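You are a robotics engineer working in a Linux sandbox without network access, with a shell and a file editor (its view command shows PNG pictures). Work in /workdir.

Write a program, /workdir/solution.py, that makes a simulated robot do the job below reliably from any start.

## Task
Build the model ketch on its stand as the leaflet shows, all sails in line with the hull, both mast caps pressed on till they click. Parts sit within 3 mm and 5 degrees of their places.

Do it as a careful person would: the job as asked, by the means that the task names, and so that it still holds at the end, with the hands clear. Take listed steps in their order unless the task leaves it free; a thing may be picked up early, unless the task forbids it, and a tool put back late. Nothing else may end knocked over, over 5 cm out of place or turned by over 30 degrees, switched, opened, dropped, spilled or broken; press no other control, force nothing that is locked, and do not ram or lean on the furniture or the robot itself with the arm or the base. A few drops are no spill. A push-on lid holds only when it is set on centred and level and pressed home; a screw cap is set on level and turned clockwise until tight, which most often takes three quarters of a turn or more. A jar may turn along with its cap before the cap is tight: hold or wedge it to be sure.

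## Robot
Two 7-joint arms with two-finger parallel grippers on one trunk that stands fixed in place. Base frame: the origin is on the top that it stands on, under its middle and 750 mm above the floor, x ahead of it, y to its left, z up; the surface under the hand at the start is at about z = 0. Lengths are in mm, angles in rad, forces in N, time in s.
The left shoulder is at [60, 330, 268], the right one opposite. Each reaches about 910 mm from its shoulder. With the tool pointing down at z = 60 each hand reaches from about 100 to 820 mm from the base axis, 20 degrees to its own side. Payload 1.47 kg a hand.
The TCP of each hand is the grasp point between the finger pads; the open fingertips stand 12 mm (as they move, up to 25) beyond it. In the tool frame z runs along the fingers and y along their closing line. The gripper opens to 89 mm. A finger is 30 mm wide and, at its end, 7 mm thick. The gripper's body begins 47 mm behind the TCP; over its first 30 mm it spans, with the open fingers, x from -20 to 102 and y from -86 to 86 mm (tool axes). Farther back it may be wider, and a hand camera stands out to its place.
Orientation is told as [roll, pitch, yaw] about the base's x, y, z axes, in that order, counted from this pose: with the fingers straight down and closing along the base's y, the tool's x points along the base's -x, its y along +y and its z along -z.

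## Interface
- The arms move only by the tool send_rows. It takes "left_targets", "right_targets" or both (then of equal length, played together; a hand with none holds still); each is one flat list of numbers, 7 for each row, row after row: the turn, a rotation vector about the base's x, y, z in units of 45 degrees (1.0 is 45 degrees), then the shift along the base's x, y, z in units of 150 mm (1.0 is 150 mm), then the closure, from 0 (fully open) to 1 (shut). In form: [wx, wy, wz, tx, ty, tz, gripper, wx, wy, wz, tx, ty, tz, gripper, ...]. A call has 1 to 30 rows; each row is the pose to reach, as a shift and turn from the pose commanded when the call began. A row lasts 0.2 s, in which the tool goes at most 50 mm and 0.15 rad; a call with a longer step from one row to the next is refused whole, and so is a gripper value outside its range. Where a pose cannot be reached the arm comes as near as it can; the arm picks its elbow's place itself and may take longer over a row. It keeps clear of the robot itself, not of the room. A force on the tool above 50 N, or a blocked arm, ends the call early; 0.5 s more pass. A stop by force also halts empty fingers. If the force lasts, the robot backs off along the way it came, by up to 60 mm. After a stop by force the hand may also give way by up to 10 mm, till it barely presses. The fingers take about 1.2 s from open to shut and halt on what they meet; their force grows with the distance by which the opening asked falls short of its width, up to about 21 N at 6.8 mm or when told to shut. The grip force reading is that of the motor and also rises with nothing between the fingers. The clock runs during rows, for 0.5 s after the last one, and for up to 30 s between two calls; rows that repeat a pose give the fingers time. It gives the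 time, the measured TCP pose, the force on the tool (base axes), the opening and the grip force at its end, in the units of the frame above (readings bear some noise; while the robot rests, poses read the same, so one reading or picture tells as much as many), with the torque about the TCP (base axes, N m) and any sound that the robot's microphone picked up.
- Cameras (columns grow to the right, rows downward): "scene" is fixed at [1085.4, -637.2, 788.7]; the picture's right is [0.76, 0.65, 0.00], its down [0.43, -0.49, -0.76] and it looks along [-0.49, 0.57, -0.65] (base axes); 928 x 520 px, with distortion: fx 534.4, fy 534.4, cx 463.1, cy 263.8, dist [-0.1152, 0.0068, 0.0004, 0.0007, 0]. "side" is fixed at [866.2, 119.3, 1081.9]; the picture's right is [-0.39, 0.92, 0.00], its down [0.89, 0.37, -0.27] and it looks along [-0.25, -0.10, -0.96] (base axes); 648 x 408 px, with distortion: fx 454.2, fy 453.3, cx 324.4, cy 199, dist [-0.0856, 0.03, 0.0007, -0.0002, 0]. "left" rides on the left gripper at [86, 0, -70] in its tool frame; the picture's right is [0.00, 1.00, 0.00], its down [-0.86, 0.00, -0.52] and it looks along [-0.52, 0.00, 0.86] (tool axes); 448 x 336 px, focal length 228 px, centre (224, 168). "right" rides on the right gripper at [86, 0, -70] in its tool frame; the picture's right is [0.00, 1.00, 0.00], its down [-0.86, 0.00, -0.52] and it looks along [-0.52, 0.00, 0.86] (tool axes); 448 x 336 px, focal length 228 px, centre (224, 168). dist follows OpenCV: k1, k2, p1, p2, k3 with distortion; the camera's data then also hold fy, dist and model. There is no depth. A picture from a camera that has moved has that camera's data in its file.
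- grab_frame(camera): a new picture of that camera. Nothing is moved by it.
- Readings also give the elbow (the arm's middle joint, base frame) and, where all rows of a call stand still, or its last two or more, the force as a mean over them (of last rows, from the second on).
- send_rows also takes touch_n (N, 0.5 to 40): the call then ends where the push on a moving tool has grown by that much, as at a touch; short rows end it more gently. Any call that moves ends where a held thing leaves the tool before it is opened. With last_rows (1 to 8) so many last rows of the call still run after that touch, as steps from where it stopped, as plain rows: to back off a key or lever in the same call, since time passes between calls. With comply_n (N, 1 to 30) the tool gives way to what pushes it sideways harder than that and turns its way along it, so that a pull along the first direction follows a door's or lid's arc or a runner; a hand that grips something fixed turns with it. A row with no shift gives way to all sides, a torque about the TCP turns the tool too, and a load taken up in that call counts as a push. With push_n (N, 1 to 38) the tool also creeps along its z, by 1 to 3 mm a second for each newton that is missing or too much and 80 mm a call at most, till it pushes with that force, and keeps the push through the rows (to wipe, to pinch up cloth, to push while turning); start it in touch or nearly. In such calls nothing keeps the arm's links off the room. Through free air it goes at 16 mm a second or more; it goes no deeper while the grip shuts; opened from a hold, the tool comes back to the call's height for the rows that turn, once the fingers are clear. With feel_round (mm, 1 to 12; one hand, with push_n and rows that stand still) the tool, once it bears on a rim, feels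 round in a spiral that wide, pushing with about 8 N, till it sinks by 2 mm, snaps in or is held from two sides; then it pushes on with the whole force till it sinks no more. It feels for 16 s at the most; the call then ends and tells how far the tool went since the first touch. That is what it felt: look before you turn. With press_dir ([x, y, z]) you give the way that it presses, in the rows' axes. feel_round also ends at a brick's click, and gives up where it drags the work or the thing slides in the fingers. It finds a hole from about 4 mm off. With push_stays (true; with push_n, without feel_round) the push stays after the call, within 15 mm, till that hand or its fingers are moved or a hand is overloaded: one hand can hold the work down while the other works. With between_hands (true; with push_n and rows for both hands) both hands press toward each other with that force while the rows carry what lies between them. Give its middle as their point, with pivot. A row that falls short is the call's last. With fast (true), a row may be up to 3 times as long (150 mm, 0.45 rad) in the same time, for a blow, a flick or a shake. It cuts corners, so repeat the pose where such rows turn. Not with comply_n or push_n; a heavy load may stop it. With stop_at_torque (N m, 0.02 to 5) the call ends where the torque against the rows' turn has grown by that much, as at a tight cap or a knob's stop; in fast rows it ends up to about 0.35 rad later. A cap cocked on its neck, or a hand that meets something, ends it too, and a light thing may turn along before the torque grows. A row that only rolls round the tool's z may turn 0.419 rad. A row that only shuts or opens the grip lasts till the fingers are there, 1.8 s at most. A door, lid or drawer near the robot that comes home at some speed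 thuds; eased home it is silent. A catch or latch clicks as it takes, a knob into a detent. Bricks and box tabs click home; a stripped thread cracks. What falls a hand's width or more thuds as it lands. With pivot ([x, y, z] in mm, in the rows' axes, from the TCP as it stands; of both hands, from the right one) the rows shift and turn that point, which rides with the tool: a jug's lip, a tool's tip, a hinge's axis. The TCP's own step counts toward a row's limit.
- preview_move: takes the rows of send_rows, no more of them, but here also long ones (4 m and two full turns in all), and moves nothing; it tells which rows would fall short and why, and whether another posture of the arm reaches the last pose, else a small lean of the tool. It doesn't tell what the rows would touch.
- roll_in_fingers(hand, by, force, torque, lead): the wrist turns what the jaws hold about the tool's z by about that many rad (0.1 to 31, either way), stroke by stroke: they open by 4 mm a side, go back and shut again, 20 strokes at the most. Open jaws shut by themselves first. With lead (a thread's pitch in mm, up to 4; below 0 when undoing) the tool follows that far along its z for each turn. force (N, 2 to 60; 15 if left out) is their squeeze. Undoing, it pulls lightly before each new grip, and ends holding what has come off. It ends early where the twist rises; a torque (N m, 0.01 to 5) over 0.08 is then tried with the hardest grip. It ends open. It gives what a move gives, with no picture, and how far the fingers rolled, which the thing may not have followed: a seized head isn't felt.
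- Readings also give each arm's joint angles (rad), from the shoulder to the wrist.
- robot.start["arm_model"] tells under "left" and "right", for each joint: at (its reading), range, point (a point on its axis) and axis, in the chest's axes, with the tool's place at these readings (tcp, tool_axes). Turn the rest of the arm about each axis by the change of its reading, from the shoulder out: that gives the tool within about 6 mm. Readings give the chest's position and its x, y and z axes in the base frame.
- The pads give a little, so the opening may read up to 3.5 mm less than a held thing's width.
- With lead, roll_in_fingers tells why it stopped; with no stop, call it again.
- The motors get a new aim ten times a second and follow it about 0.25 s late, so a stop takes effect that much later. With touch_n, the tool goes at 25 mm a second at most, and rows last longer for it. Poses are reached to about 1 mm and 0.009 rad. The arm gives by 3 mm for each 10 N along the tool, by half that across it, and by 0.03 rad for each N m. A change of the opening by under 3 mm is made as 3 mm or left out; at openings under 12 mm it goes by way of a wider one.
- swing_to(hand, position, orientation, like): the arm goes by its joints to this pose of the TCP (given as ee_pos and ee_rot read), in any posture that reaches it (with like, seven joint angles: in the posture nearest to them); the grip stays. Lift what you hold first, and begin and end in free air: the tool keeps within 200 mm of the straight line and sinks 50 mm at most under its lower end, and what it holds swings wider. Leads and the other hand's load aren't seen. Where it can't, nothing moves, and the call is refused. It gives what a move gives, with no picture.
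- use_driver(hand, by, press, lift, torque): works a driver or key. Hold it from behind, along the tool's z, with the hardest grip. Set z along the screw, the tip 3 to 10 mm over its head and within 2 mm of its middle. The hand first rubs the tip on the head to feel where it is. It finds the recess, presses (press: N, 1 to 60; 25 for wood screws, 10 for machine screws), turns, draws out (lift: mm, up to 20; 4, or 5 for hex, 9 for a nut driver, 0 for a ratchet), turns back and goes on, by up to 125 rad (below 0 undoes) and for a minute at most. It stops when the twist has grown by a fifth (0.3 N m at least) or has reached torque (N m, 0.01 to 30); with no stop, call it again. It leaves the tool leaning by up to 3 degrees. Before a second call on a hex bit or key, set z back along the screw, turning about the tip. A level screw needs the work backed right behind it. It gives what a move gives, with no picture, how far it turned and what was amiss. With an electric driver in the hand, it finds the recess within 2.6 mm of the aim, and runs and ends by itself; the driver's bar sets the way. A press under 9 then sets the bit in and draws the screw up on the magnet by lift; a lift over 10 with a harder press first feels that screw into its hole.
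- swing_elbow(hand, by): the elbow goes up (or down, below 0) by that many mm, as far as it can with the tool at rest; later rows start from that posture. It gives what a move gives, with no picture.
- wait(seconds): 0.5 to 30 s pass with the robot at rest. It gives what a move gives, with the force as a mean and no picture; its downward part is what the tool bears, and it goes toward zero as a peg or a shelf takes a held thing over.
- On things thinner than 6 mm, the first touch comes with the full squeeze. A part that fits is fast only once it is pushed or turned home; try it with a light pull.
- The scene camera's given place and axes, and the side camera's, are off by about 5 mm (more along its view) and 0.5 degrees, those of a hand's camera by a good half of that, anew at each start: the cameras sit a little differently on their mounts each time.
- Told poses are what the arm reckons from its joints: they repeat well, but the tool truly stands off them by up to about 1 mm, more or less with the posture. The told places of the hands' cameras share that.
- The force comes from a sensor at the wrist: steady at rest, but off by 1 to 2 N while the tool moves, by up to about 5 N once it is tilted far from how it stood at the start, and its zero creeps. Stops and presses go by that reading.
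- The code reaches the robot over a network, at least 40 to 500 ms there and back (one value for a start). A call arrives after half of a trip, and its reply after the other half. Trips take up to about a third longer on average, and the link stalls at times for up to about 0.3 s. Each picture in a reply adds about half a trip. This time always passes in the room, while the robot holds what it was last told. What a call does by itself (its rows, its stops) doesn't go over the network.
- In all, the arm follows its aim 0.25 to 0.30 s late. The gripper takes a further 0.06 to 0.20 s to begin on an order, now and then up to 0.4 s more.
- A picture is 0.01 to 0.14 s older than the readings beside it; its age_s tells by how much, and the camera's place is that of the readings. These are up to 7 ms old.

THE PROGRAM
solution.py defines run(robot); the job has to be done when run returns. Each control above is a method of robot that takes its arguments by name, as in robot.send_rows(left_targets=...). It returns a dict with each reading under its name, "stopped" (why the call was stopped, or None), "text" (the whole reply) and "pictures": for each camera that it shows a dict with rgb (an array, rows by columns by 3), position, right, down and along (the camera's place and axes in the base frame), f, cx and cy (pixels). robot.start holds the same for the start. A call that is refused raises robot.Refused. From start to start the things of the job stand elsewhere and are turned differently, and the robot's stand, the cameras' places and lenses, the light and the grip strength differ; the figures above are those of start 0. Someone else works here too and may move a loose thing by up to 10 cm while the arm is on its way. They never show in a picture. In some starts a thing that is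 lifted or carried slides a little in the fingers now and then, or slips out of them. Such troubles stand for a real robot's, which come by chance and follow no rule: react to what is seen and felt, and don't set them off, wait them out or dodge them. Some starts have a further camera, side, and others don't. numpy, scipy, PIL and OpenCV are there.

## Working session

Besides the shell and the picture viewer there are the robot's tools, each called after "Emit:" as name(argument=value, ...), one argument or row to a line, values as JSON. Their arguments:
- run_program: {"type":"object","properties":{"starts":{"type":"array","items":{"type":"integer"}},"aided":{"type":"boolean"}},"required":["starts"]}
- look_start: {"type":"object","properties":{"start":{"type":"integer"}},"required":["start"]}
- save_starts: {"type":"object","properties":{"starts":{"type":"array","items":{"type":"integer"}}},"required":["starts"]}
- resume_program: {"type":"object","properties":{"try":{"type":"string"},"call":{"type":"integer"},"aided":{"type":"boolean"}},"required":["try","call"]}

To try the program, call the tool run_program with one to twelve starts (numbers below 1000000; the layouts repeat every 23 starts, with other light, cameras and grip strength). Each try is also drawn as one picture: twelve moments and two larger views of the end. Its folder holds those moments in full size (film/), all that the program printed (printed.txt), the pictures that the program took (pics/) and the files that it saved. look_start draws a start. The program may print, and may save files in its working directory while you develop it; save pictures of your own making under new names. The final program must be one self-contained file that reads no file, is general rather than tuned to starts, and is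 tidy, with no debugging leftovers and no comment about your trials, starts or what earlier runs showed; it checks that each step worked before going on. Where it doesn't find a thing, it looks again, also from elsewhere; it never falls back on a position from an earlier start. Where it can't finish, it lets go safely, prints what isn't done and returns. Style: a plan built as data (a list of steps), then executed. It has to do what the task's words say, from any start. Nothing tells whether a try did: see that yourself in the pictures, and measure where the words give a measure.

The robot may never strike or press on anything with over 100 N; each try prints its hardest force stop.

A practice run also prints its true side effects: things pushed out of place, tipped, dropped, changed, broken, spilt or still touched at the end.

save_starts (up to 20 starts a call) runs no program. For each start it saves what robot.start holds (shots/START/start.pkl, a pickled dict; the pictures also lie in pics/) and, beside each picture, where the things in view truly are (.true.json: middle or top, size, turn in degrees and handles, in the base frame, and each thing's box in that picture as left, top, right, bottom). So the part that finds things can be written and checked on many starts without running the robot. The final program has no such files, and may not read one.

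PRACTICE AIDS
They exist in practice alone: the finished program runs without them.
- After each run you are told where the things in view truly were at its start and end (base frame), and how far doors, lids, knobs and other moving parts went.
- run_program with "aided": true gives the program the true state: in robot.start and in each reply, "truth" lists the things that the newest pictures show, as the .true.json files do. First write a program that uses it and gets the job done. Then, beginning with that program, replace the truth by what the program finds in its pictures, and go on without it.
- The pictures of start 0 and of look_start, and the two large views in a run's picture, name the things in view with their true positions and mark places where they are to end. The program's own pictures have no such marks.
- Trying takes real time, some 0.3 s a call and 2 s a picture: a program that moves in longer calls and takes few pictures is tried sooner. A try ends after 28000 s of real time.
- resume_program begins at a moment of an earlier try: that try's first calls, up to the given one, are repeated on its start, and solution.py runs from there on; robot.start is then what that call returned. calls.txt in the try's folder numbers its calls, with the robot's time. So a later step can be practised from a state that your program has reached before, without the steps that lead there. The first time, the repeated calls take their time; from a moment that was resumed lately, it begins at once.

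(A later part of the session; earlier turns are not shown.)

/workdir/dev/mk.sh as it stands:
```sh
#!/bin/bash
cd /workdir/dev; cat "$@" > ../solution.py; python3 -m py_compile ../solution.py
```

Emit:
run_program(
  starts=[0,1,2,3,5,6,8,10,11,12,15,19],
  aided=true,
)

```text
start 0: the program ran to its end; ended at 140 s after 78 calls; force stops 0; side effects: none; picture: runs/025_start0/film.png
truly, at the start (base frame, mm): red lower hull middle [675.0, -280.0, 28.0], turned 90.0 degrees; blue upper hull middle [706.0, 162.0, 34.0], turned 100.0 degrees; rudder middle [600.0, -402.0, 49.0], turned 90.0 degrees; bowsprit middle [600.0, 259.0, 25.0], turned -90.0 degrees; deck cabin middle [590.0, -490.0, 15.0], turned 164.0 degrees; lifebuoy middle [646.0, -59.0, 15.0], turned -24.0 degrees; water cask middle [595.0, -200.0, 21.0], turned -97.0 degrees; dinghy middle [542.0, 157.0, 19.0], turned -85.0 degrees; fore hatch middle [581.0, -249.0, 18.0], turned 116.0 degrees; long mast middle [525.0, 345.0, 109.0], turned 90.0 degrees; short mast middle [525.0, -445.0, 71.0], turned 90.0 degrees; large sail middle [410.0, -346.0, 75.0], turned 90.0 degrees; topsail middle [410.0, 306.0, 42.0], turned 90.0 degrees; small sail middle [495.0, -349.0, 63.0], turned 90.0 degrees; foresail middle [490.0, 238.0, 84.0], turned 90.0 degrees; mast cap middle [708.0, -43.0, 18.0], turned -34.0 degrees
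truly, at the end (base frame, mm): red lower hull middle [675.0, -280.0, 28.0], turned 90.0 degrees; blue upper hull middle [706.0, 162.0, 34.0], turned 100.0 degrees; rudder middle [600.0, -402.0, 49.0], turned 90.0 degrees; bowsprit middle [600.0, 259.0, 25.0], turned -90.0 degrees; deck cabin middle [590.0, -490.0, 15.0], turned 164.0 degrees; lifebuoy middle [646.0, -59.0, 15.0], turned -24.0 degrees; water cask middle [595.0, -200.0, 21.0], turned -97.0 degrees; dinghy middle [542.0, 157.0, 19.0], turned -85.0 degrees; fore hatch middle [581.0, -249.0, 18.0], turned 116.0 degrees; long mast middle [525.0, 345.0, 109.0], turned 90.0 degrees; short mast middle [525.0, -445.0, 71.0], turned 90.0 degrees; large sail middle [410.0, -346.0, 75.0], turned 90.0 degrees; topsail middle [410.0, 306.0, 42.0], turned 90.0 degrees; small sail middle [495.0, -349.0, 63.0], turned 90.0 degrees; foresail middle [490.0, 238.0, 84.0], turned 90.0 degrees; mast cap middle [708.0, -43.0, 18.0], turned -34.0 degrees
[11 c9 v0] tray 0.55 [495.  -64.5  12.6]
[12 c9 v0] leaflet 0.35 [ 307.1 -100.     0.7]
[67 c78 v16] offset [-0.1 -0.   0.2]
[67 c78 v16] offset [0.1 0.  0.1]
[67 c78 v16] leaflet 0.43 [ 322.  -104.5    0.6]
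[67 c78 v16] ready [499.6 -65.   11. ] [array([-0.67, -0.22, -2.42,  0.08,  0.09,  0.03]), array([ 4.76, -1.22, -1.41,  0.07,  0.22, -0.28])]

start 1: the program ran to its end; ended at 120 s after 81 calls; force stops 0; side effects: none; picture: runs/025_start1/film.png
truly, at the start (base frame, mm): red lower hull middle [725.0, -280.0, 28.0], turned 90.0 degrees; blue upper hull middle [725.0, 180.0, 34.0], turned 90.0 degrees; rudder middle [650.0, -402.0, 49.0], turned 90.0 degrees; bowsprit middle [650.0, 259.0, 25.0], turned -82.0 degrees; deck cabin middle [618.0, -312.0, 25.0], turned -87.0 degrees; lifebuoy middle [707.0, -103.0, 15.0], turned -119.0 degrees; water cask middle [656.0, -201.0, 21.0], turned -142.0 degrees; dinghy middle [780.0, -77.0, 14.0], turned 98.0 degrees; fore hatch middle [600.0, 125.0, 18.0], turned -138.0 degrees; long mast middle [575.0, 345.0, 109.0], turned 90.0 degrees; short mast middle [575.0, -445.0, 71.0], turned 90.0 degrees; large sail middle [460.0, -346.0, 75.0], turned 90.0 degrees; topsail middle [460.0, 306.0, 42.0], turned 90.0 degrees; small sail middle [545.0, -349.0, 63.0], turned 90.0 degrees; foresail middle [540.0, 238.0, 84.0], turned 90.0 degrees; mast cap middle [666.0, 136.0, 18.0], turned 44.0 degrees
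truly, at the end (base frame, mm): red lower hull middle [725.0, -280.0, 28.0], turned 90.0 degrees; blue upper hull middle [725.0, 180.0, 34.0], turned 90.0 degrees; rudder middle [650.0, -402.0, 49.0], turned 90.0 degrees; bowsprit middle [650.0, 259.0, 25.0], turned -82.0 degrees; deck cabin middle [618.0, -312.0, 25.0], turned -87.0 degrees; lifebuoy middle [707.0, -103.0, 15.0], turned -119.0 degrees; water cask middle [656.0, -201.0, 21.0], turned -142.0 degrees; dinghy middle [780.0, -77.0, 14.0], turned 98.0 degrees; fore hatch middle [600.0, 125.0, 18.0], turned -138.0 degrees; long mast middle [575.0, 345.0, 109.0], turned 90.0 degrees; short mast middle [575.0, -445.0, 71.0], turned 90.0 degrees; large sail middle [460.0, -346.0, 75.0], turned 90.0 degrees; topsail middle [460.0, 306.0, 42.0], turned 90.0 degrees; small sail middle [545.0, -349.0, 63.0], turned 90.0 degrees; foresail middle [540.0, 238.0, 84.0], turned 90.0 degrees; mast cap middle [666.0, 136.0, 18.0], turned 44.0 degrees
[8 c8 v0] tray 0.64 [559.8 -71.9  11. ]
[9 c8 v0] leaflet 0.47 [387.5  -4.9   0.7]
[58 c81 v16] offset [ 0.2 -0.4 -0.3]
[58 c81 v16] offset [-0.2  0.4  0.2]
[59 c81 v16] leaflet 0.44 [376.1  -0.    1.7]
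[59 c81 v16] ready [550.3 -64.9  11. ] [array([ 2.31,  4.34, -1.97,  0.03, -0.27, -0.03]), array([-0.51,  1.83,  1.22,  0.05,  0.04, -0.06])]

start 2: the program ran to its end; ended at 148 s after 82 calls; force stops 0; side effects: none; picture: runs/025_start2/film.png
truly, at the start (base frame, mm): red lower hull middle [675.0, -380.0, 28.0], turned 90.0 degrees; blue upper hull middle [713.0, 96.0, 34.0], turned -90.0 degrees; rudder middle [600.0, -502.0, 49.0], turned 90.0 degrees; bowsprit middle [600.0, 159.0, 25.0], turned -89.0 degrees; deck cabin middle [547.0, -444.0, 25.0], turned 115.0 degrees; lifebuoy middle [558.0, -351.0, 15.0], turned -149.0 degrees; water cask middle [599.0, 18.0, 21.0], turned -69.0 degrees; dinghy middle [551.0, -22.0, 19.0], turned -78.0 degrees; fore hatch middle [628.0, -69.0, 18.0], turned 2.0 degrees; long mast middle [525.0, 245.0, 109.0], turned 90.0 degrees; short mast middle [525.0, -545.0, 71.0], turned 90.0 degrees; large sail middle [410.0, -446.0, 75.0], turned 90.0 degrees; topsail middle [410.0, 206.0, 42.0], turned 90.0 degrees; small sail middle [495.0, -449.0, 63.0], turned 90.0 degrees; foresail middle [490.0, 138.0, 84.0], turned 90.0 degrees; mast cap middle [598.0, 269.0, 18.0], turned 29.0 degrees
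truly, at the end (base frame, mm): red lower hull middle [675.0, -380.0, 28.0], turned 90.0 degrees; blue upper hull middle [713.0, 96.0, 34.0], turned -90.0 degrees; rudder middle [600.0, -502.0, 49.0], turned 90.0 degrees; bowsprit middle [600.0, 159.0, 25.0], turned -89.0 degrees; deck cabin middle [547.0, -444.0, 25.0], turned 115.0 degrees; lifebuoy middle [558.0, -351.0, 15.0], turned -149.0 degrees; water cask middle [599.0, 18.0, 21.0], turned -69.0 degrees; dinghy middle [551.0, -22.0, 19.0], turned -78.0 degrees; fore hatch middle [628.0, -69.0, 18.0], turned 2.0 degrees; long mast middle [525.0, 245.0, 109.0], turned 90.0 degrees; short mast middle [525.0, -545.0, 71.0], turned 90.0 degrees; large sail middle [410.0, -446.0, 75.0], turned 90.0 degrees; topsail middle [410.0, 206.0, 42.0], turned 90.0 degrees; small sail middle [495.0, -449.0, 63.0], turned 90.0 degrees; foresail middle [490.0, 138.0, 84.0], turned 90.0 degrees; mast cap middle [598.0, 269.0, 18.0], turned 29.0 degrees
[7 c7 v0] tray 0.51 [ 509.2 -165.3   10.6]
[8 c7 v0] leaflet 0.36 [ 346.2 -228.6    1.2]
[63 c82 v16] offset [-0.5 -0.1 -0.3]
[63 c82 v16] offset [ 0.5  0.1 -0. ]
[64 c82 v16] leaflet 0.38 [ 329.3 -235.2    0.6]
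[64 c82 v16] ready [ 500.3 -165.2   11. ] [array([ 2.75, -2.49, -2.79, -0.31,  0.35,  0.1 ]), array([ 1.01, -2.5 , -1.52,  0.01,  0.01, -0.07])]

start 3: the program ran to its end; ended at 124 s after 83 calls; force stops 0; side effects: none; picture: runs/025_start3/film.png
truly, at the start (base frame, mm): red lower hull middle [725.0, -380.0, 28.0], turned 90.0 degrees; blue upper hull middle [760.0, 197.0, 34.0], turned 88.0 degrees; rudder middle [650.0, -502.0, 49.0], turned 90.0 degrees; bowsprit middle [650.0, 159.0, 25.0], turned -92.0 degrees; deck cabin middle [604.0, -370.0, 25.0], turned -78.0 degrees; lifebuoy middle [722.0, -202.0, 15.0], turned 163.0 degrees; water cask middle [756.0, -64.0, 21.0], turned 1.0 degrees; dinghy middle [761.0, -136.0, 19.0], turned 165.0 degrees; fore hatch middle [675.0, -154.0, 18.0], turned -110.0 degrees; long mast middle [575.0, 245.0, 109.0], turned 90.0 degrees; short mast middle [575.0, -545.0, 71.0], turned 90.0 degrees; large sail middle [460.0, -446.0, 75.0], turned 90.0 degrees; topsail middle [460.0, 206.0, 42.0], turned 90.0 degrees; small sail middle [545.0, -449.0, 63.0], turned 90.0 degrees; foresail middle [540.0, 138.0, 84.0], turned 90.0 degrees; mast cap middle [689.0, 51.0, 18.0], turned -27.0 degrees
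truly, at the end (base frame, mm): red lower hull middle [725.0, -380.0, 28.0], turned 90.0 degrees; blue upper hull middle [760.0, 197.0, 34.0], turned 88.0 degrees; rudder middle [650.0, -502.0, 49.0], turned 90.0 degrees; bowsprit middle [650.0, 159.0, 25.0], turned -92.0 degrees; deck cabin middle [604.0, -370.0, 25.0], turned -78.0 degrees; lifebuoy middle [722.0, -202.0, 15.0], turned 163.0 degrees; water cask middle [756.0, -64.0, 21.0], turned 1.0 degrees; dinghy middle [761.0, -136.0, 19.0], turned 165.0 degrees; fore hatch middle [675.0, -154.0, 18.0], turned -110.0 degrees; long mast middle [575.0, 245.0, 109.0], turned 90.0 degrees; short mast middle [575.0, -545.0, 71.0], turned 90.0 degrees; large sail middle [460.0, -446.0, 75.0], turned 90.0 degrees; topsail middle [460.0, 206.0, 42.0], turned 90.0 degrees; small sail middle [545.0, -449.0, 63.0], turned 90.0 degrees; foresail middle [540.0, 138.0, 84.0], turned 90.0 degrees; mast cap middle [689.0, 51.0, 18.0], turned -27.0 degrees
[8 c10 v0] tray 0.63 [ 552.  -159.5    9.6]
[9 c10 v0] leaflet 0.40 [ 381.9 -182.6   -0.8]
[57 c83 v16] offset [ 0. -0. -0.]
[57 c83 v16] offset [-0.   0.   0.2]
[58 c83 v16] leaflet 0.42 [ 376.1 -183.5    0.9]
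[58 c83 v16] ready [ 550. -165.   11.] [array([-1.28,  2.14,  2.71, -0.31,  0.42, -0.01]), array([-3.08,  2.18,  4.52,  0.01,  0.16, -0.29])]

start 5: the program ran to its end; ended at 151 s after 85 calls; force stops 0; side effects: none; picture: runs/025_start5/film.png
truly, at the start (base frame, mm): red lower hull middle [825.0, -330.0, 28.0], turned 90.0 degrees; blue upper hull middle [823.0, 119.0, 34.0], turned 90.0 degrees; rudder middle [750.0, -452.0, 49.0], turned 90.0 degrees; bowsprit middle [750.0, 209.0, 25.0], turned -76.0 degrees; deck cabin middle [706.0, -571.0, 15.0], turned -115.0 degrees; lifebuoy middle [856.0, -77.0, 15.0], turned 157.0 degrees; water cask middle [672.0, 40.0, 21.0], turned 34.0 degrees; dinghy middle [714.0, -297.0, 19.0], turned -40.0 degrees; fore hatch middle [735.0, -12.0, 18.0], turned 45.0 degrees; long mast middle [675.0, 295.0, 109.0], turned 90.0 degrees; short mast middle [675.0, -495.0, 71.0], turned 90.0 degrees; large sail middle [560.0, -396.0, 75.0], turned 90.0 degrees; topsail middle [560.0, 256.0, 42.0], turned 90.0 degrees; small sail middle [645.0, -399.0, 63.0], turned 90.0 degrees; foresail middle [640.0, 188.0, 84.0], turned 90.0 degrees; mast cap middle [669.0, 103.0, 18.0], turned -166.0 degrees
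truly, at the end (base frame, mm): red lower hull middle [825.0, -330.0, 28.0], turned 90.0 degrees; blue upper hull middle [823.0, 119.0, 34.0], turned 90.0 degrees; rudder middle [750.0, -452.0, 49.0], turned 90.0 degrees; bowsprit middle [750.0, 209.0, 25.0], turned -76.0 degrees; deck cabin middle [706.0, -571.0, 15.0], turned -115.0 degrees; lifebuoy middle [856.0, -77.0, 15.0], turned 157.0 degrees; water cask middle [672.0, 40.0, 21.0], turned 34.0 degrees; dinghy middle [714.0, -297.0, 19.0], turned -40.0 degrees; fore hatch middle [735.0, -12.0, 18.0], turned 45.0 degrees; long mast middle [675.0, 295.0, 109.0], turned 90.0 degrees; short mast middle [675.0, -495.0, 71.0], turned 90.0 degrees; large sail middle [560.0, -396.0, 75.0], turned 90.0 degrees; topsail middle [560.0, 256.0, 42.0], turned 90.0 degrees; small sail middle [645.0, -399.0, 63.0], turned 90.0 degrees; foresail middle [640.0, 188.0, 84.0], turned 90.0 degrees; mast cap middle [669.0, 103.0, 18.0], turned -166.0 degrees
[10 c7 v0] tray 0.66 [ 662.2 -117.9    9.5]
[11 c7 v0] leaflet 0.43 [495.8 -89.4   1.2]
[71 c85 v16] offset [-0.1  0.   0.2]
[71 c85 v16] offset [ 0.1 -0.   1.5]
[71 c85 v16] leaflet 0.36 [475.3 -85.2   1.1]
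[71 c85 v16] ready [ 649.9 -114.7   11. ] [array([ 1.44,  0.08, -3.17,  0.27, -0.14,  0.16]), array([-5.55, -1.82,  1.64,  0.03, -0.15, -0.01])]

start 6: the program ran to its end; ended at 121 s after 79 calls; force stops 0; side effects: none; picture: runs/025_start6/film.png
truly, at the start (base frame, mm): red lower hull middle [625.0, -330.0, 28.0], turned 90.0 degrees; blue upper hull middle [659.0, 64.0, 34.0], turned -89.0 degrees; rudder middle [550.0, -452.0, 49.0], turned 90.0 degrees; bowsprit middle [550.0, 209.0, 25.0], turned -87.0 degrees; deck cabin middle [437.0, -512.0, 25.0], turned 92.0 degrees; lifebuoy middle [481.0, -263.0, 15.0], turned 64.0 degrees; water cask middle [694.0, -272.0, 8.0], turned -92.0 degrees; dinghy middle [684.0, -155.0, 15.0], turned 1.0 degrees; fore hatch middle [538.0, -120.0, 18.0], turned -167.0 degrees; long mast middle [475.0, 295.0, 109.0], turned 90.0 degrees; short mast middle [475.0, -495.0, 71.0], turned 90.0 degrees; large sail middle [360.0, -396.0, 75.0], turned 90.0 degrees; topsail middle [360.0, 256.0, 42.0], turned 90.0 degrees; small sail middle [445.0, -399.0, 63.0], turned 90.0 degrees; foresail middle [440.0, 188.0, 84.0], turned 90.0 degrees; mast cap middle [571.0, -50.0, 18.0], turned 148.0 degrees
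truly, at the end (base frame, mm): red lower hull middle [625.0, -330.0, 28.0], turned 90.0 degrees; blue upper hull middle [659.0, 64.0, 34.0], turned -89.0 degrees; rudder middle [550.0, -452.0, 49.0], turned 90.0 degrees; bowsprit middle [550.0, 209.0, 25.0], turned -87.0 degrees; deck cabin middle [437.0, -512.0, 25.0], turned 92.0 degrees; lifebuoy middle [481.0, -263.0, 15.0], turned 64.0 degrees; water cask middle [694.0, -272.0, 8.0], turned -92.0 degrees; dinghy middle [684.0, -155.0, 15.0], turned 1.0 degrees; fore hatch middle [538.0, -120.0, 18.0], turned -167.0 degrees; long mast middle [475.0, 295.0, 109.0], turned 90.0 degrees; short mast middle [475.0, -495.0, 71.0], turned 90.0 degrees; large sail middle [360.0, -396.0, 75.0], turned 90.0 degrees; topsail middle [360.0, 256.0, 42.0], turned 90.0 degrees; small sail middle [445.0, -399.0, 63.0], turned 90.0 degrees; foresail middle [440.0, 188.0, 84.0], turned 90.0 degrees; mast cap middle [571.0, -50.0, 18.0], turned 148.0 degrees
[7 c9 v0] tray 0.54 [ 442.8 -140.5   10. ]
[9 c9 v0] leaflet 0.53 [276.4 -47.7   1.9]
[58 c79 v16] offset [-0.2  0.4  0.7]
[58 c79 v16] offset [ 0.2 -0.4  0.4]
[58 c79 v16] leaflet 0.53 [281.7 -42.6  -0.3]
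[58 c79 v16] ready [ 450.3 -114.3   11. ] [array([-2.99, -3.3 ,  7.74,  0.35, -0.05, -0.02]), array([ 0.21,  2.8 ,  6.04,  0.12, -0.1 ,  0.02])]

start 8: the program ran to its end; ended at 119 s after 78 calls; force stops 0; side effects: none; picture: runs/025_start8/film.png
truly, at the start (base frame, mm): red lower hull middle [625.0, -330.0, 28.0], turned 90.0 degrees; blue upper hull middle [683.0, 77.0, 31.0], turned -92.0 degrees; rudder middle [550.0, -452.0, 49.0], turned 90.0 degrees; bowsprit middle [550.0, 209.0, 25.0], turned -75.0 degrees; deck cabin middle [527.0, -306.0, 25.0], turned -30.0 degrees; lifebuoy middle [644.0, -146.0, 15.0], turned -29.0 degrees; water cask middle [484.0, -243.0, 21.0], turned -105.0 degrees; dinghy middle [596.0, 120.0, 19.0], turned 56.0 degrees; fore hatch middle [474.0, 63.0, 18.0], turned 113.0 degrees; long mast middle [475.0, 295.0, 109.0], turned 90.0 degrees; short mast middle [475.0, -495.0, 71.0], turned 90.0 degrees; large sail middle [360.0, -396.0, 75.0], turned 90.0 degrees; topsail middle [360.0, 256.0, 42.0], turned 90.0 degrees; small sail middle [445.0, -399.0, 63.0], turned 90.0 degrees; foresail middle [440.0, 188.0, 84.0], turned 90.0 degrees; mast cap middle [540.0, -208.0, 18.0], turned -34.0 degrees
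truly, at the end (base frame, mm): red lower hull middle [625.0, -330.0, 28.0], turned 90.0 degrees; blue upper hull middle [683.0, 77.0, 31.0], turned -92.0 degrees; rudder middle [550.0, -452.0, 49.0], turned 90.0 degrees; bowsprit middle [550.0, 209.0, 25.0], turned -75.0 degrees; deck cabin middle [527.0, -306.0, 25.0], turned -30.0 degrees; lifebuoy middle [644.0, -146.0, 15.0], turned -29.0 degrees; water cask middle [484.0, -243.0, 21.0], turned -105.0 degrees; dinghy middle [596.0, 120.0, 19.0], turned 56.0 degrees; fore hatch middle [474.0, 63.0, 18.0], turned 113.0 degrees; long mast middle [475.0, 295.0, 109.0], turned 90.0 degrees; short mast middle [475.0, -495.0, 71.0], turned 90.0 degrees; large sail middle [360.0, -396.0, 75.0], turned 90.0 degrees; topsail middle [360.0, 256.0, 42.0], turned 90.0 degrees; small sail middle [445.0, -399.0, 63.0], turned 90.0 degrees; foresail middle [440.0, 188.0, 84.0], turned 90.0 degrees; mast cap middle [540.0, -208.0, 18.0], turned -34.0 degrees
[10 c9 v0] tray 0.62 [ 451.4 -103.6   10.9]
[12 c9 v0] leaflet 0.45 [281.7  -4.6   0.5]
[62 c78 v16] offset [ 0.2  0.3 -0.3]
[62 c78 v16] offset [-0.2 -0.3  0.7]
[62 c78 v16] leaflet 0.45 [281.9 -16.4   0.7]
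[62 c78 v16] ready [ 449.8 -115.2   11. ] [array([-0.38,  0.17,  0.57,  0.2 ,  0.27, -0.15]), array([ 1.38,  2.29, -4.56,  0.17,  0.45, -0.27])]

start 10: the program ran to its end; ended at 155 s after 86 calls; force stops 0; side effects: none; picture: runs/025_start10/film.png
truly, at the start (base frame, mm): red lower hull middle [775.0, -280.0, 28.0], turned 90.0 degrees; blue upper hull middle [808.0, 275.0, 34.0], turned -95.0 degrees; rudder middle [700.0, -402.0, 49.0], turned 90.0 degrees; bowsprit middle [700.0, 259.0, 25.0], turned -87.0 degrees; deck cabin middle [638.0, -285.0, 25.0], turned 155.0 degrees; lifebuoy middle [753.0, -100.0, 15.0], turned 139.0 degrees; water cask middle [678.0, 78.0, 21.0], turned 85.0 degrees; dinghy middle [621.0, -215.0, 19.0], turned 149.0 degrees; fore hatch middle [694.0, -65.0, 18.0], turned -63.0 degrees; long mast middle [625.0, 345.0, 109.0], turned 90.0 degrees; short mast middle [625.0, -445.0, 71.0], turned 90.0 degrees; large sail middle [510.0, -346.0, 75.0], turned 90.0 degrees; topsail middle [510.0, 306.0, 42.0], turned 90.0 degrees; small sail middle [595.0, -349.0, 63.0], turned 90.0 degrees; foresail middle [590.0, 238.0, 84.0], turned 90.0 degrees; mast cap middle [653.0, 228.0, 18.0], turned -178.0 degrees
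truly, at the end (base frame, mm): red lower hull middle [775.0, -280.0, 28.0], turned 90.0 degrees; blue upper hull middle [808.0, 275.0, 34.0], turned -95.0 degrees; rudder middle [700.0, -402.0, 49.0], turned 90.0 degrees; bowsprit middle [700.0, 259.0, 25.0], turned -87.0 degrees; deck cabin middle [638.0, -285.0, 25.0], turned 155.0 degrees; lifebuoy middle [753.0, -100.0, 15.0], turned 139.0 degrees; water cask middle [678.0, 78.0, 21.0], turned 85.0 degrees; dinghy middle [621.0, -215.0, 19.0], turned 149.0 degrees; fore hatch middle [694.0, -65.0, 18.0], turned -63.0 degrees; long mast middle [625.0, 345.0, 109.0], turned 90.0 degrees; short mast middle [625.0, -445.0, 71.0], turned 90.0 degrees; large sail middle [510.0, -346.0, 75.0], turned 90.0 degrees; topsail middle [510.0, 306.0, 42.0], turned 90.0 degrees; small sail middle [595.0, -349.0, 63.0], turned 90.0 degrees; foresail middle [590.0, 238.0, 84.0], turned 90.0 degrees; mast cap middle [653.0, 228.0, 18.0], turned -178.0 degrees
[12 c11 v0] tray 0.58 [602.3 -73.3   8.9]
[12 c11 v0] leaflet 0.38 [ 4.333e+02 -1.570e+01 -3.000e-01]
[73 c86 v16] offset [ 0.   0.4 -0.4]
[73 c86 v16] offset [-0.  -0.4  0.6]
[73 c86 v16] leaflet 0.44 [423.2  -5.6   1.2]
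[73 c86 v16] ready [599.8 -64.7  11. ] [array([ 3.74,  1.22, -7.09, -0.12,  0.39,  0.36]), array([-0.25,  1.26,  3.83, -0.14,  0.05, -0.12])]

start 11: the program ran to its end; ended at 152 s after 82 calls; force stops 0; side effects: none; picture: runs/025_start11/film.png
truly, at the start (base frame, mm): red lower hull middle [725.0, -380.0, 28.0], turned 90.0 degrees; blue upper hull middle [725.0, 80.0, 34.0], turned 90.0 degrees; rudder middle [650.0, -502.0, 49.0], turned 90.0 degrees; bowsprit middle [650.0, 159.0, 25.0], turned -83.0 degrees; deck cabin middle [613.0, -358.0, 25.0], turned 134.0 degrees; lifebuoy middle [784.0, -61.0, 4.0], turned -160.0 degrees; water cask middle [667.0, -83.0, 21.0], turned -113.0 degrees; dinghy middle [783.0, -159.0, 14.0], turned 51.0 degrees; fore hatch middle [638.0, 72.0, 18.0], turned -121.0 degrees; long mast middle [575.0, 245.0, 109.0], turned 90.0 degrees; short mast middle [575.0, -545.0, 71.0], turned 90.0 degrees; large sail middle [460.0, -446.0, 75.0], turned 90.0 degrees; topsail middle [460.0, 206.0, 42.0], turned 90.0 degrees; small sail middle [545.0, -449.0, 63.0], turned 90.0 degrees; foresail middle [540.0, 138.0, 84.0], turned 90.0 degrees; mast cap middle [695.0, -143.0, 18.0], turned -135.0 degrees
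truly, at the end (base frame, mm): red lower hull middle [725.0, -380.0, 28.0], turned 90.0 degrees; blue upper hull middle [725.0, 80.0, 34.0], turned 90.0 degrees; rudder middle [650.0, -502.0, 49.0], turned 90.0 degrees; bowsprit middle [650.0, 159.0, 25.0], turned -83.0 degrees; deck cabin middle [613.0, -358.0, 25.0], turned 134.0 degrees; lifebuoy middle [784.0, -61.0, 4.0], turned -160.0 degrees; water cask middle [667.0, -83.0, 21.0], turned -113.0 degrees; dinghy middle [783.0, -159.0, 14.0], turned 51.0 degrees; fore hatch middle [638.0, 72.0, 18.0], turned -121.0 degrees; long mast middle [575.0, 245.0, 109.0], turned 90.0 degrees; short mast middle [575.0, -545.0, 71.0], turned 90.0 degrees; large sail middle [460.0, -446.0, 75.0], turned 90.0 degrees; topsail middle [460.0, 206.0, 42.0], turned 90.0 degrees; small sail middle [545.0, -449.0, 63.0], turned 90.0 degrees; foresail middle [540.0, 138.0, 84.0], turned 90.0 degrees; mast cap middle [695.0, -143.0, 18.0], turned -135.0 degrees
[11 c10 v0] tray 0.62 [ 543.4 -164.    11.6]
[11 c10 v0] leaflet 0.50 [ 355.1 -208.4    0.8]
[72 c82 v16] offset [0.1 0.1 0.3]
[72 c82 v16] offset [-0.1 -0.1  0.4]
[73 c82 v16] leaflet 0.52 [ 363.6 -206.4    0. ]
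[73 c82 v16] ready [ 550.2 -164.6   11. ] [array([-2.6 ,  0.59,  1.61, -0.12,  0.01,  0.16]), array([ 0.6 , -0.41,  1.96, -0.13, -0.09, -0.04])]

start 12: the program ran to its end; ended at 118 s after 78 calls; force stops 0; side effects: none; picture: runs/025_start12/film.png
truly, at the start (base frame, mm): red lower hull middle [675.0, -280.0, 28.0], turned 90.0 degrees; blue upper hull middle [675.0, 180.0, 34.0], turned 90.0 degrees; rudder middle [600.0, -402.0, 49.0], turned 90.0 degrees; bowsprit middle [600.0, 259.0, 25.0], turned -78.0 degrees; deck cabin middle [458.0, -437.0, 25.0], turned -26.0 degrees; lifebuoy middle [686.0, -42.0, 15.0], turned 169.0 degrees; water cask middle [571.0, -27.0, 21.0], turned 109.0 degrees; dinghy middle [730.0, -67.0, 13.0], turned 93.0 degrees; fore hatch middle [570.0, -122.0, 18.0], turned -10.0 degrees; long mast middle [525.0, 345.0, 109.0], turned 90.0 degrees; short mast middle [525.0, -445.0, 71.0], turned 90.0 degrees; large sail middle [410.0, -346.0, 75.0], turned 90.0 degrees; topsail middle [410.0, 306.0, 42.0], turned 90.0 degrees; small sail middle [495.0, -349.0, 63.0], turned 90.0 degrees; foresail middle [490.0, 238.0, 84.0], turned 90.0 degrees; mast cap middle [568.0, 151.0, 18.0], turned 29.0 degrees
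truly, at the end (base frame, mm): red lower hull middle [675.0, -280.0, 28.0], turned 90.0 degrees; blue upper hull middle [675.0, 180.0, 34.0], turned 90.0 degrees; rudder middle [600.0, -402.0, 49.0], turned 90.0 degrees; bowsprit middle [600.0, 259.0, 25.0], turned -78.0 degrees; deck cabin middle [458.0, -437.0, 25.0], turned -26.0 degrees; lifebuoy middle [686.0, -42.0, 15.0], turned 169.0 degrees; water cask middle [571.0, -27.0, 21.0], turned 109.0 degrees; dinghy middle [730.0, -67.0, 13.0], turned 93.0 degrees; fore hatch middle [570.0, -122.0, 18.0], turned -10.0 degrees; long mast middle [525.0, 345.0, 109.0], turned 90.0 degrees; short mast middle [525.0, -445.0, 71.0], turned 90.0 degrees; large sail middle [410.0, -346.0, 75.0], turned 90.0 degrees; topsail middle [410.0, 306.0, 42.0], turned 90.0 degrees; small sail middle [495.0, -349.0, 63.0], turned 90.0 degrees; foresail middle [490.0, 238.0, 84.0], turned 90.0 degrees; mast cap middle [568.0, 151.0, 18.0], turned 29.0 degrees
[8 c8 v0] tray 0.61 [507.  -52.3  10.5]
[10 c8 v0] leaflet 0.56 [337.7 -17.2   0.9]
[61 c78 v16] offset [0.1 0.  0. ]
[61 c78 v16] offset [-0.1 -0.  -0.3]
[62 c78 v16] leaflet 0.58 [328.5 -24.3   2.2]
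[62 c78 v16] ready [499.9 -64.7  11. ] [array([ 0.07,  0.43,  2.04, -0.07,  0.22, -0.11]), array([ 2.84, -0.29,  0.22, -0.  ,  0.13, -0.27])]

start 15: the program ran to its end; ended at 127 s after 80 calls; force stops 0; side effects: none; picture: runs/025_start15/film.png
truly, at the start (base frame, mm): red lower hull middle [725.0, -380.0, 28.0], turned 90.0 degrees; blue upper hull middle [770.0, 92.0, 34.0], turned -84.0 degrees; rudder middle [650.0, -502.0, 49.0], turned 90.0 degrees; bowsprit middle [650.0, 159.0, 25.0], turned -90.0 degrees; deck cabin middle [650.0, -405.0, 25.0], turned 90.0 degrees; lifebuoy middle [630.0, -236.0, 15.0], turned -74.0 degrees; water cask middle [700.0, -106.0, 21.0], turned -13.0 degrees; dinghy middle [584.0, -304.0, 19.0], turned 142.0 degrees; fore hatch middle [780.0, -346.0, 13.0], turned -80.0 degrees; long mast middle [575.0, 245.0, 109.0], turned 90.0 degrees; short mast middle [575.0, -545.0, 71.0], turned 90.0 degrees; large sail middle [460.0, -446.0, 75.0], turned 90.0 degrees; topsail middle [460.0, 206.0, 42.0], turned 90.0 degrees; small sail middle [545.0, -449.0, 63.0], turned 90.0 degrees; foresail middle [540.0, 138.0, 84.0], turned 90.0 degrees; mast cap middle [784.0, -97.0, 8.0], turned 83.0 degrees
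truly, at the end (base frame, mm): red lower hull middle [725.0, -380.0, 28.0], turned 90.0 degrees; blue upper hull middle [770.0, 92.0, 34.0], turned -84.0 degrees; rudder middle [650.0, -502.0, 49.0], turned 90.0 degrees; bowsprit middle [650.0, 159.0, 25.0], turned -90.0 degrees; deck cabin middle [650.0, -405.0, 25.0], turned 90.0 degrees; lifebuoy middle [630.0, -236.0, 15.0], turned -74.0 degrees; water cask middle [700.0, -106.0, 21.0], turned -13.0 degrees; dinghy middle [584.0, -304.0, 19.0], turned 142.0 degrees; fore hatch middle [780.0, -346.0, 13.0], turned -80.0 degrees; long mast middle [575.0, 245.0, 109.0], turned 90.0 degrees; short mast middle [575.0, -545.0, 71.0], turned 90.0 degrees; large sail middle [460.0, -446.0, 75.0], turned 90.0 degrees; topsail middle [460.0, 206.0, 42.0], turned 90.0 degrees; small sail middle [545.0, -449.0, 63.0], turned 90.0 degrees; foresail middle [540.0, 138.0, 84.0], turned 90.0 degrees; mast cap middle [784.0, -97.0, 8.0], turned 83.0 degrees
[8 c9 v0] tray 0.45 [ 560.4 -150.5    9.7]
[9 c9 v0] leaflet 0.54 [ 3.896e+02 -1.692e+02  2.000e-01]
[63 c80 v16] offset [0.5 0.1 0.2]
[63 c80 v16] offset [-0.5 -0.1 -0.2]
[64 c80 v16] leaflet 0.55 [ 375.3 -175.4    1.9]
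[64 c80 v16] ready [ 550.2 -164.5   11. ] [array([ 2.16,  2.49, -2.87, -0.02, -0.07,  0.21]), array([-0.83,  5.94, -1.65, -0.08, -0.05, -0.1 ])]

start 19: the program ran to its end; ended at 129 s after 82 calls; force stops 0; side effects: none; picture: runs/025_start19/film.png
truly, at the start (base frame, mm): red lower hull middle [725.0, -280.0, 28.0], turned 90.0 degrees; blue upper hull middle [769.0, 217.0, 34.0], turned 90.0 degrees; rudder middle [650.0, -402.0, 49.0], turned 90.0 degrees; bowsprit middle [650.0, 259.0, 25.0], turned -94.0 degrees; deck cabin middle [722.0, -484.0, 21.0], turned -84.0 degrees; lifebuoy middle [596.0, 67.0, 15.0], turned 40.0 degrees; water cask middle [719.0, -52.0, 21.0], turned -46.0 degrees; dinghy middle [614.0, -253.0, 19.0], turned -169.0 degrees; fore hatch middle [711.0, -11.0, 18.0], turned -88.0 degrees; long mast middle [575.0, 345.0, 109.0], turned 90.0 degrees; short mast middle [575.0, -445.0, 71.0], turned 90.0 degrees; large sail middle [460.0, -346.0, 75.0], turned 90.0 degrees; topsail middle [460.0, 306.0, 42.0], turned 90.0 degrees; small sail middle [545.0, -349.0, 63.0], turned 90.0 degrees; foresail middle [540.0, 238.0, 84.0], turned 90.0 degrees; mast cap middle [620.0, 243.0, 18.0], turned 144.0 degrees
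truly, at the end (base frame, mm): red lower hull middle [725.0, -280.0, 28.0], turned 90.0 degrees; blue upper hull middle [769.0, 217.0, 34.0], turned 90.0 degrees; rudder middle [650.0, -402.0, 49.0], turned 90.0 degrees; bowsprit middle [650.0, 259.0, 25.0], turned -94.0 degrees; deck cabin middle [722.0, -484.0, 21.0], turned -84.0 degrees; lifebuoy middle [596.0, 67.0, 15.0], turned 40.0 degrees; water cask middle [719.0, -52.0, 21.0], turned -46.0 degrees; dinghy middle [614.0, -253.0, 19.0], turned -169.0 degrees; fore hatch middle [711.0, -11.0, 18.0], turned -88.0 degrees; long mast middle [575.0, 345.0, 109.0], turned 90.0 degrees; short mast middle [575.0, -445.0, 71.0], turned 90.0 degrees; large sail middle [460.0, -346.0, 75.0], turned 90.0 degrees; topsail middle [460.0, 306.0, 42.0], turned 90.0 degrees; small sail middle [545.0, -349.0, 63.0], turned 90.0 degrees; foresail middle [540.0, 238.0, 84.0], turned 90.0 degrees; mast cap middle [620.0, 243.0, 18.0], turned 144.0 degrees
[8 c9 v0] tray 0.58 [541.  -62.3  10.9]
[9 c9 v0] leaflet 0.52 [352.7 -23.3   1.6]
[62 c82 v16] offset [-0.3  0.7  0.4]
[62 c82 v16] offset [ 0.3 -0.7  0.6]
[63 c82 v16] leaflet 0.51 [363.5 -25.4   1.6]
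[63 c82 v16] ready [550.5 -65.1  11. ] [array([ 1.41,  0.26, -0.09,  0.04, -0.12,  0.22]), array([-2.71, -0.04,  2.32,  0.03, -0.16,  0.03])]
```

```bash
ls /workdir/runs | tail -13
```

```text
024_start16
025_start0
025_start1
025_start10
025_start11
025_start12
025_start15
025_start19
025_start2
025_start3
025_start5
025_start6
025_start8
```

```bash
cd /workdir; wc -l dev/*.py; cat dev/b.sh
```

```text
   106 dev/d1.py
    64 dev/devlib.py
    16 dev/e1.py
    34 dev/e2.py
    37 dev/e3.py
    36 dev/e4.py
    47 dev/e5.py
    21 dev/e6.py
    27 dev/geo.py
    15 dev/kin0.py
    33 dev/lib0.py
    14 dev/m1.py
    20 dev/m10.py
    22 dev/m11.py
    12 dev/m12.py
    34 dev/m13.py
    19 dev/m14.py
    17 dev/m15.py
    10 dev/m16.py
     5 dev/m17.py
    17 dev/m18.py
     9 dev/m19.py
    16 dev/m2.py
     7 dev/m20.py
    10 dev/m21.py
    17 dev/m22.py
     7 dev/m23.py
    19 dev/m24.py
    23 dev/m25.py
    18 dev/m3.py
     8 dev/m4.py
    45 dev/m5.py
    20 dev/m6.py
    31 dev/m7.py
    25 dev/m8.py
    22 dev/m9.py
   123 dev/meas.py
    16 dev/old_p2.py
   234 dev/p1_core.py
   155 dev/p2_parts.py
   142 dev/p3_view.py
   108 dev/p4_fit.py
   140 dev/p5_arm.py
   241 dev/p6_plan.py
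    73 dev/p7_find.py
   447 dev/p8_job.py
    15 dev/show.py
     5 dev/showlog.py
    17 dev/t1.py
    29 dev/t10.py
    22 dev/t11.py
    30 dev/t12.py
     8 dev/t13.py
    18 dev/t2.py
    10 dev/t3.py
    20 dev/t4.py
     8 dev/t5.py
    28 dev/t6.py
    45 dev/t7.py
    32 dev/t7lib.py
    14 dev/t8.py
    26 dev/t9.py
    16 dev/tile.py
     1 dev/x.py
  2906 total
#!/bin/bash
cd /workdir/dev; ./mk.sh p[1-8]_*.py d1.py x.py
```

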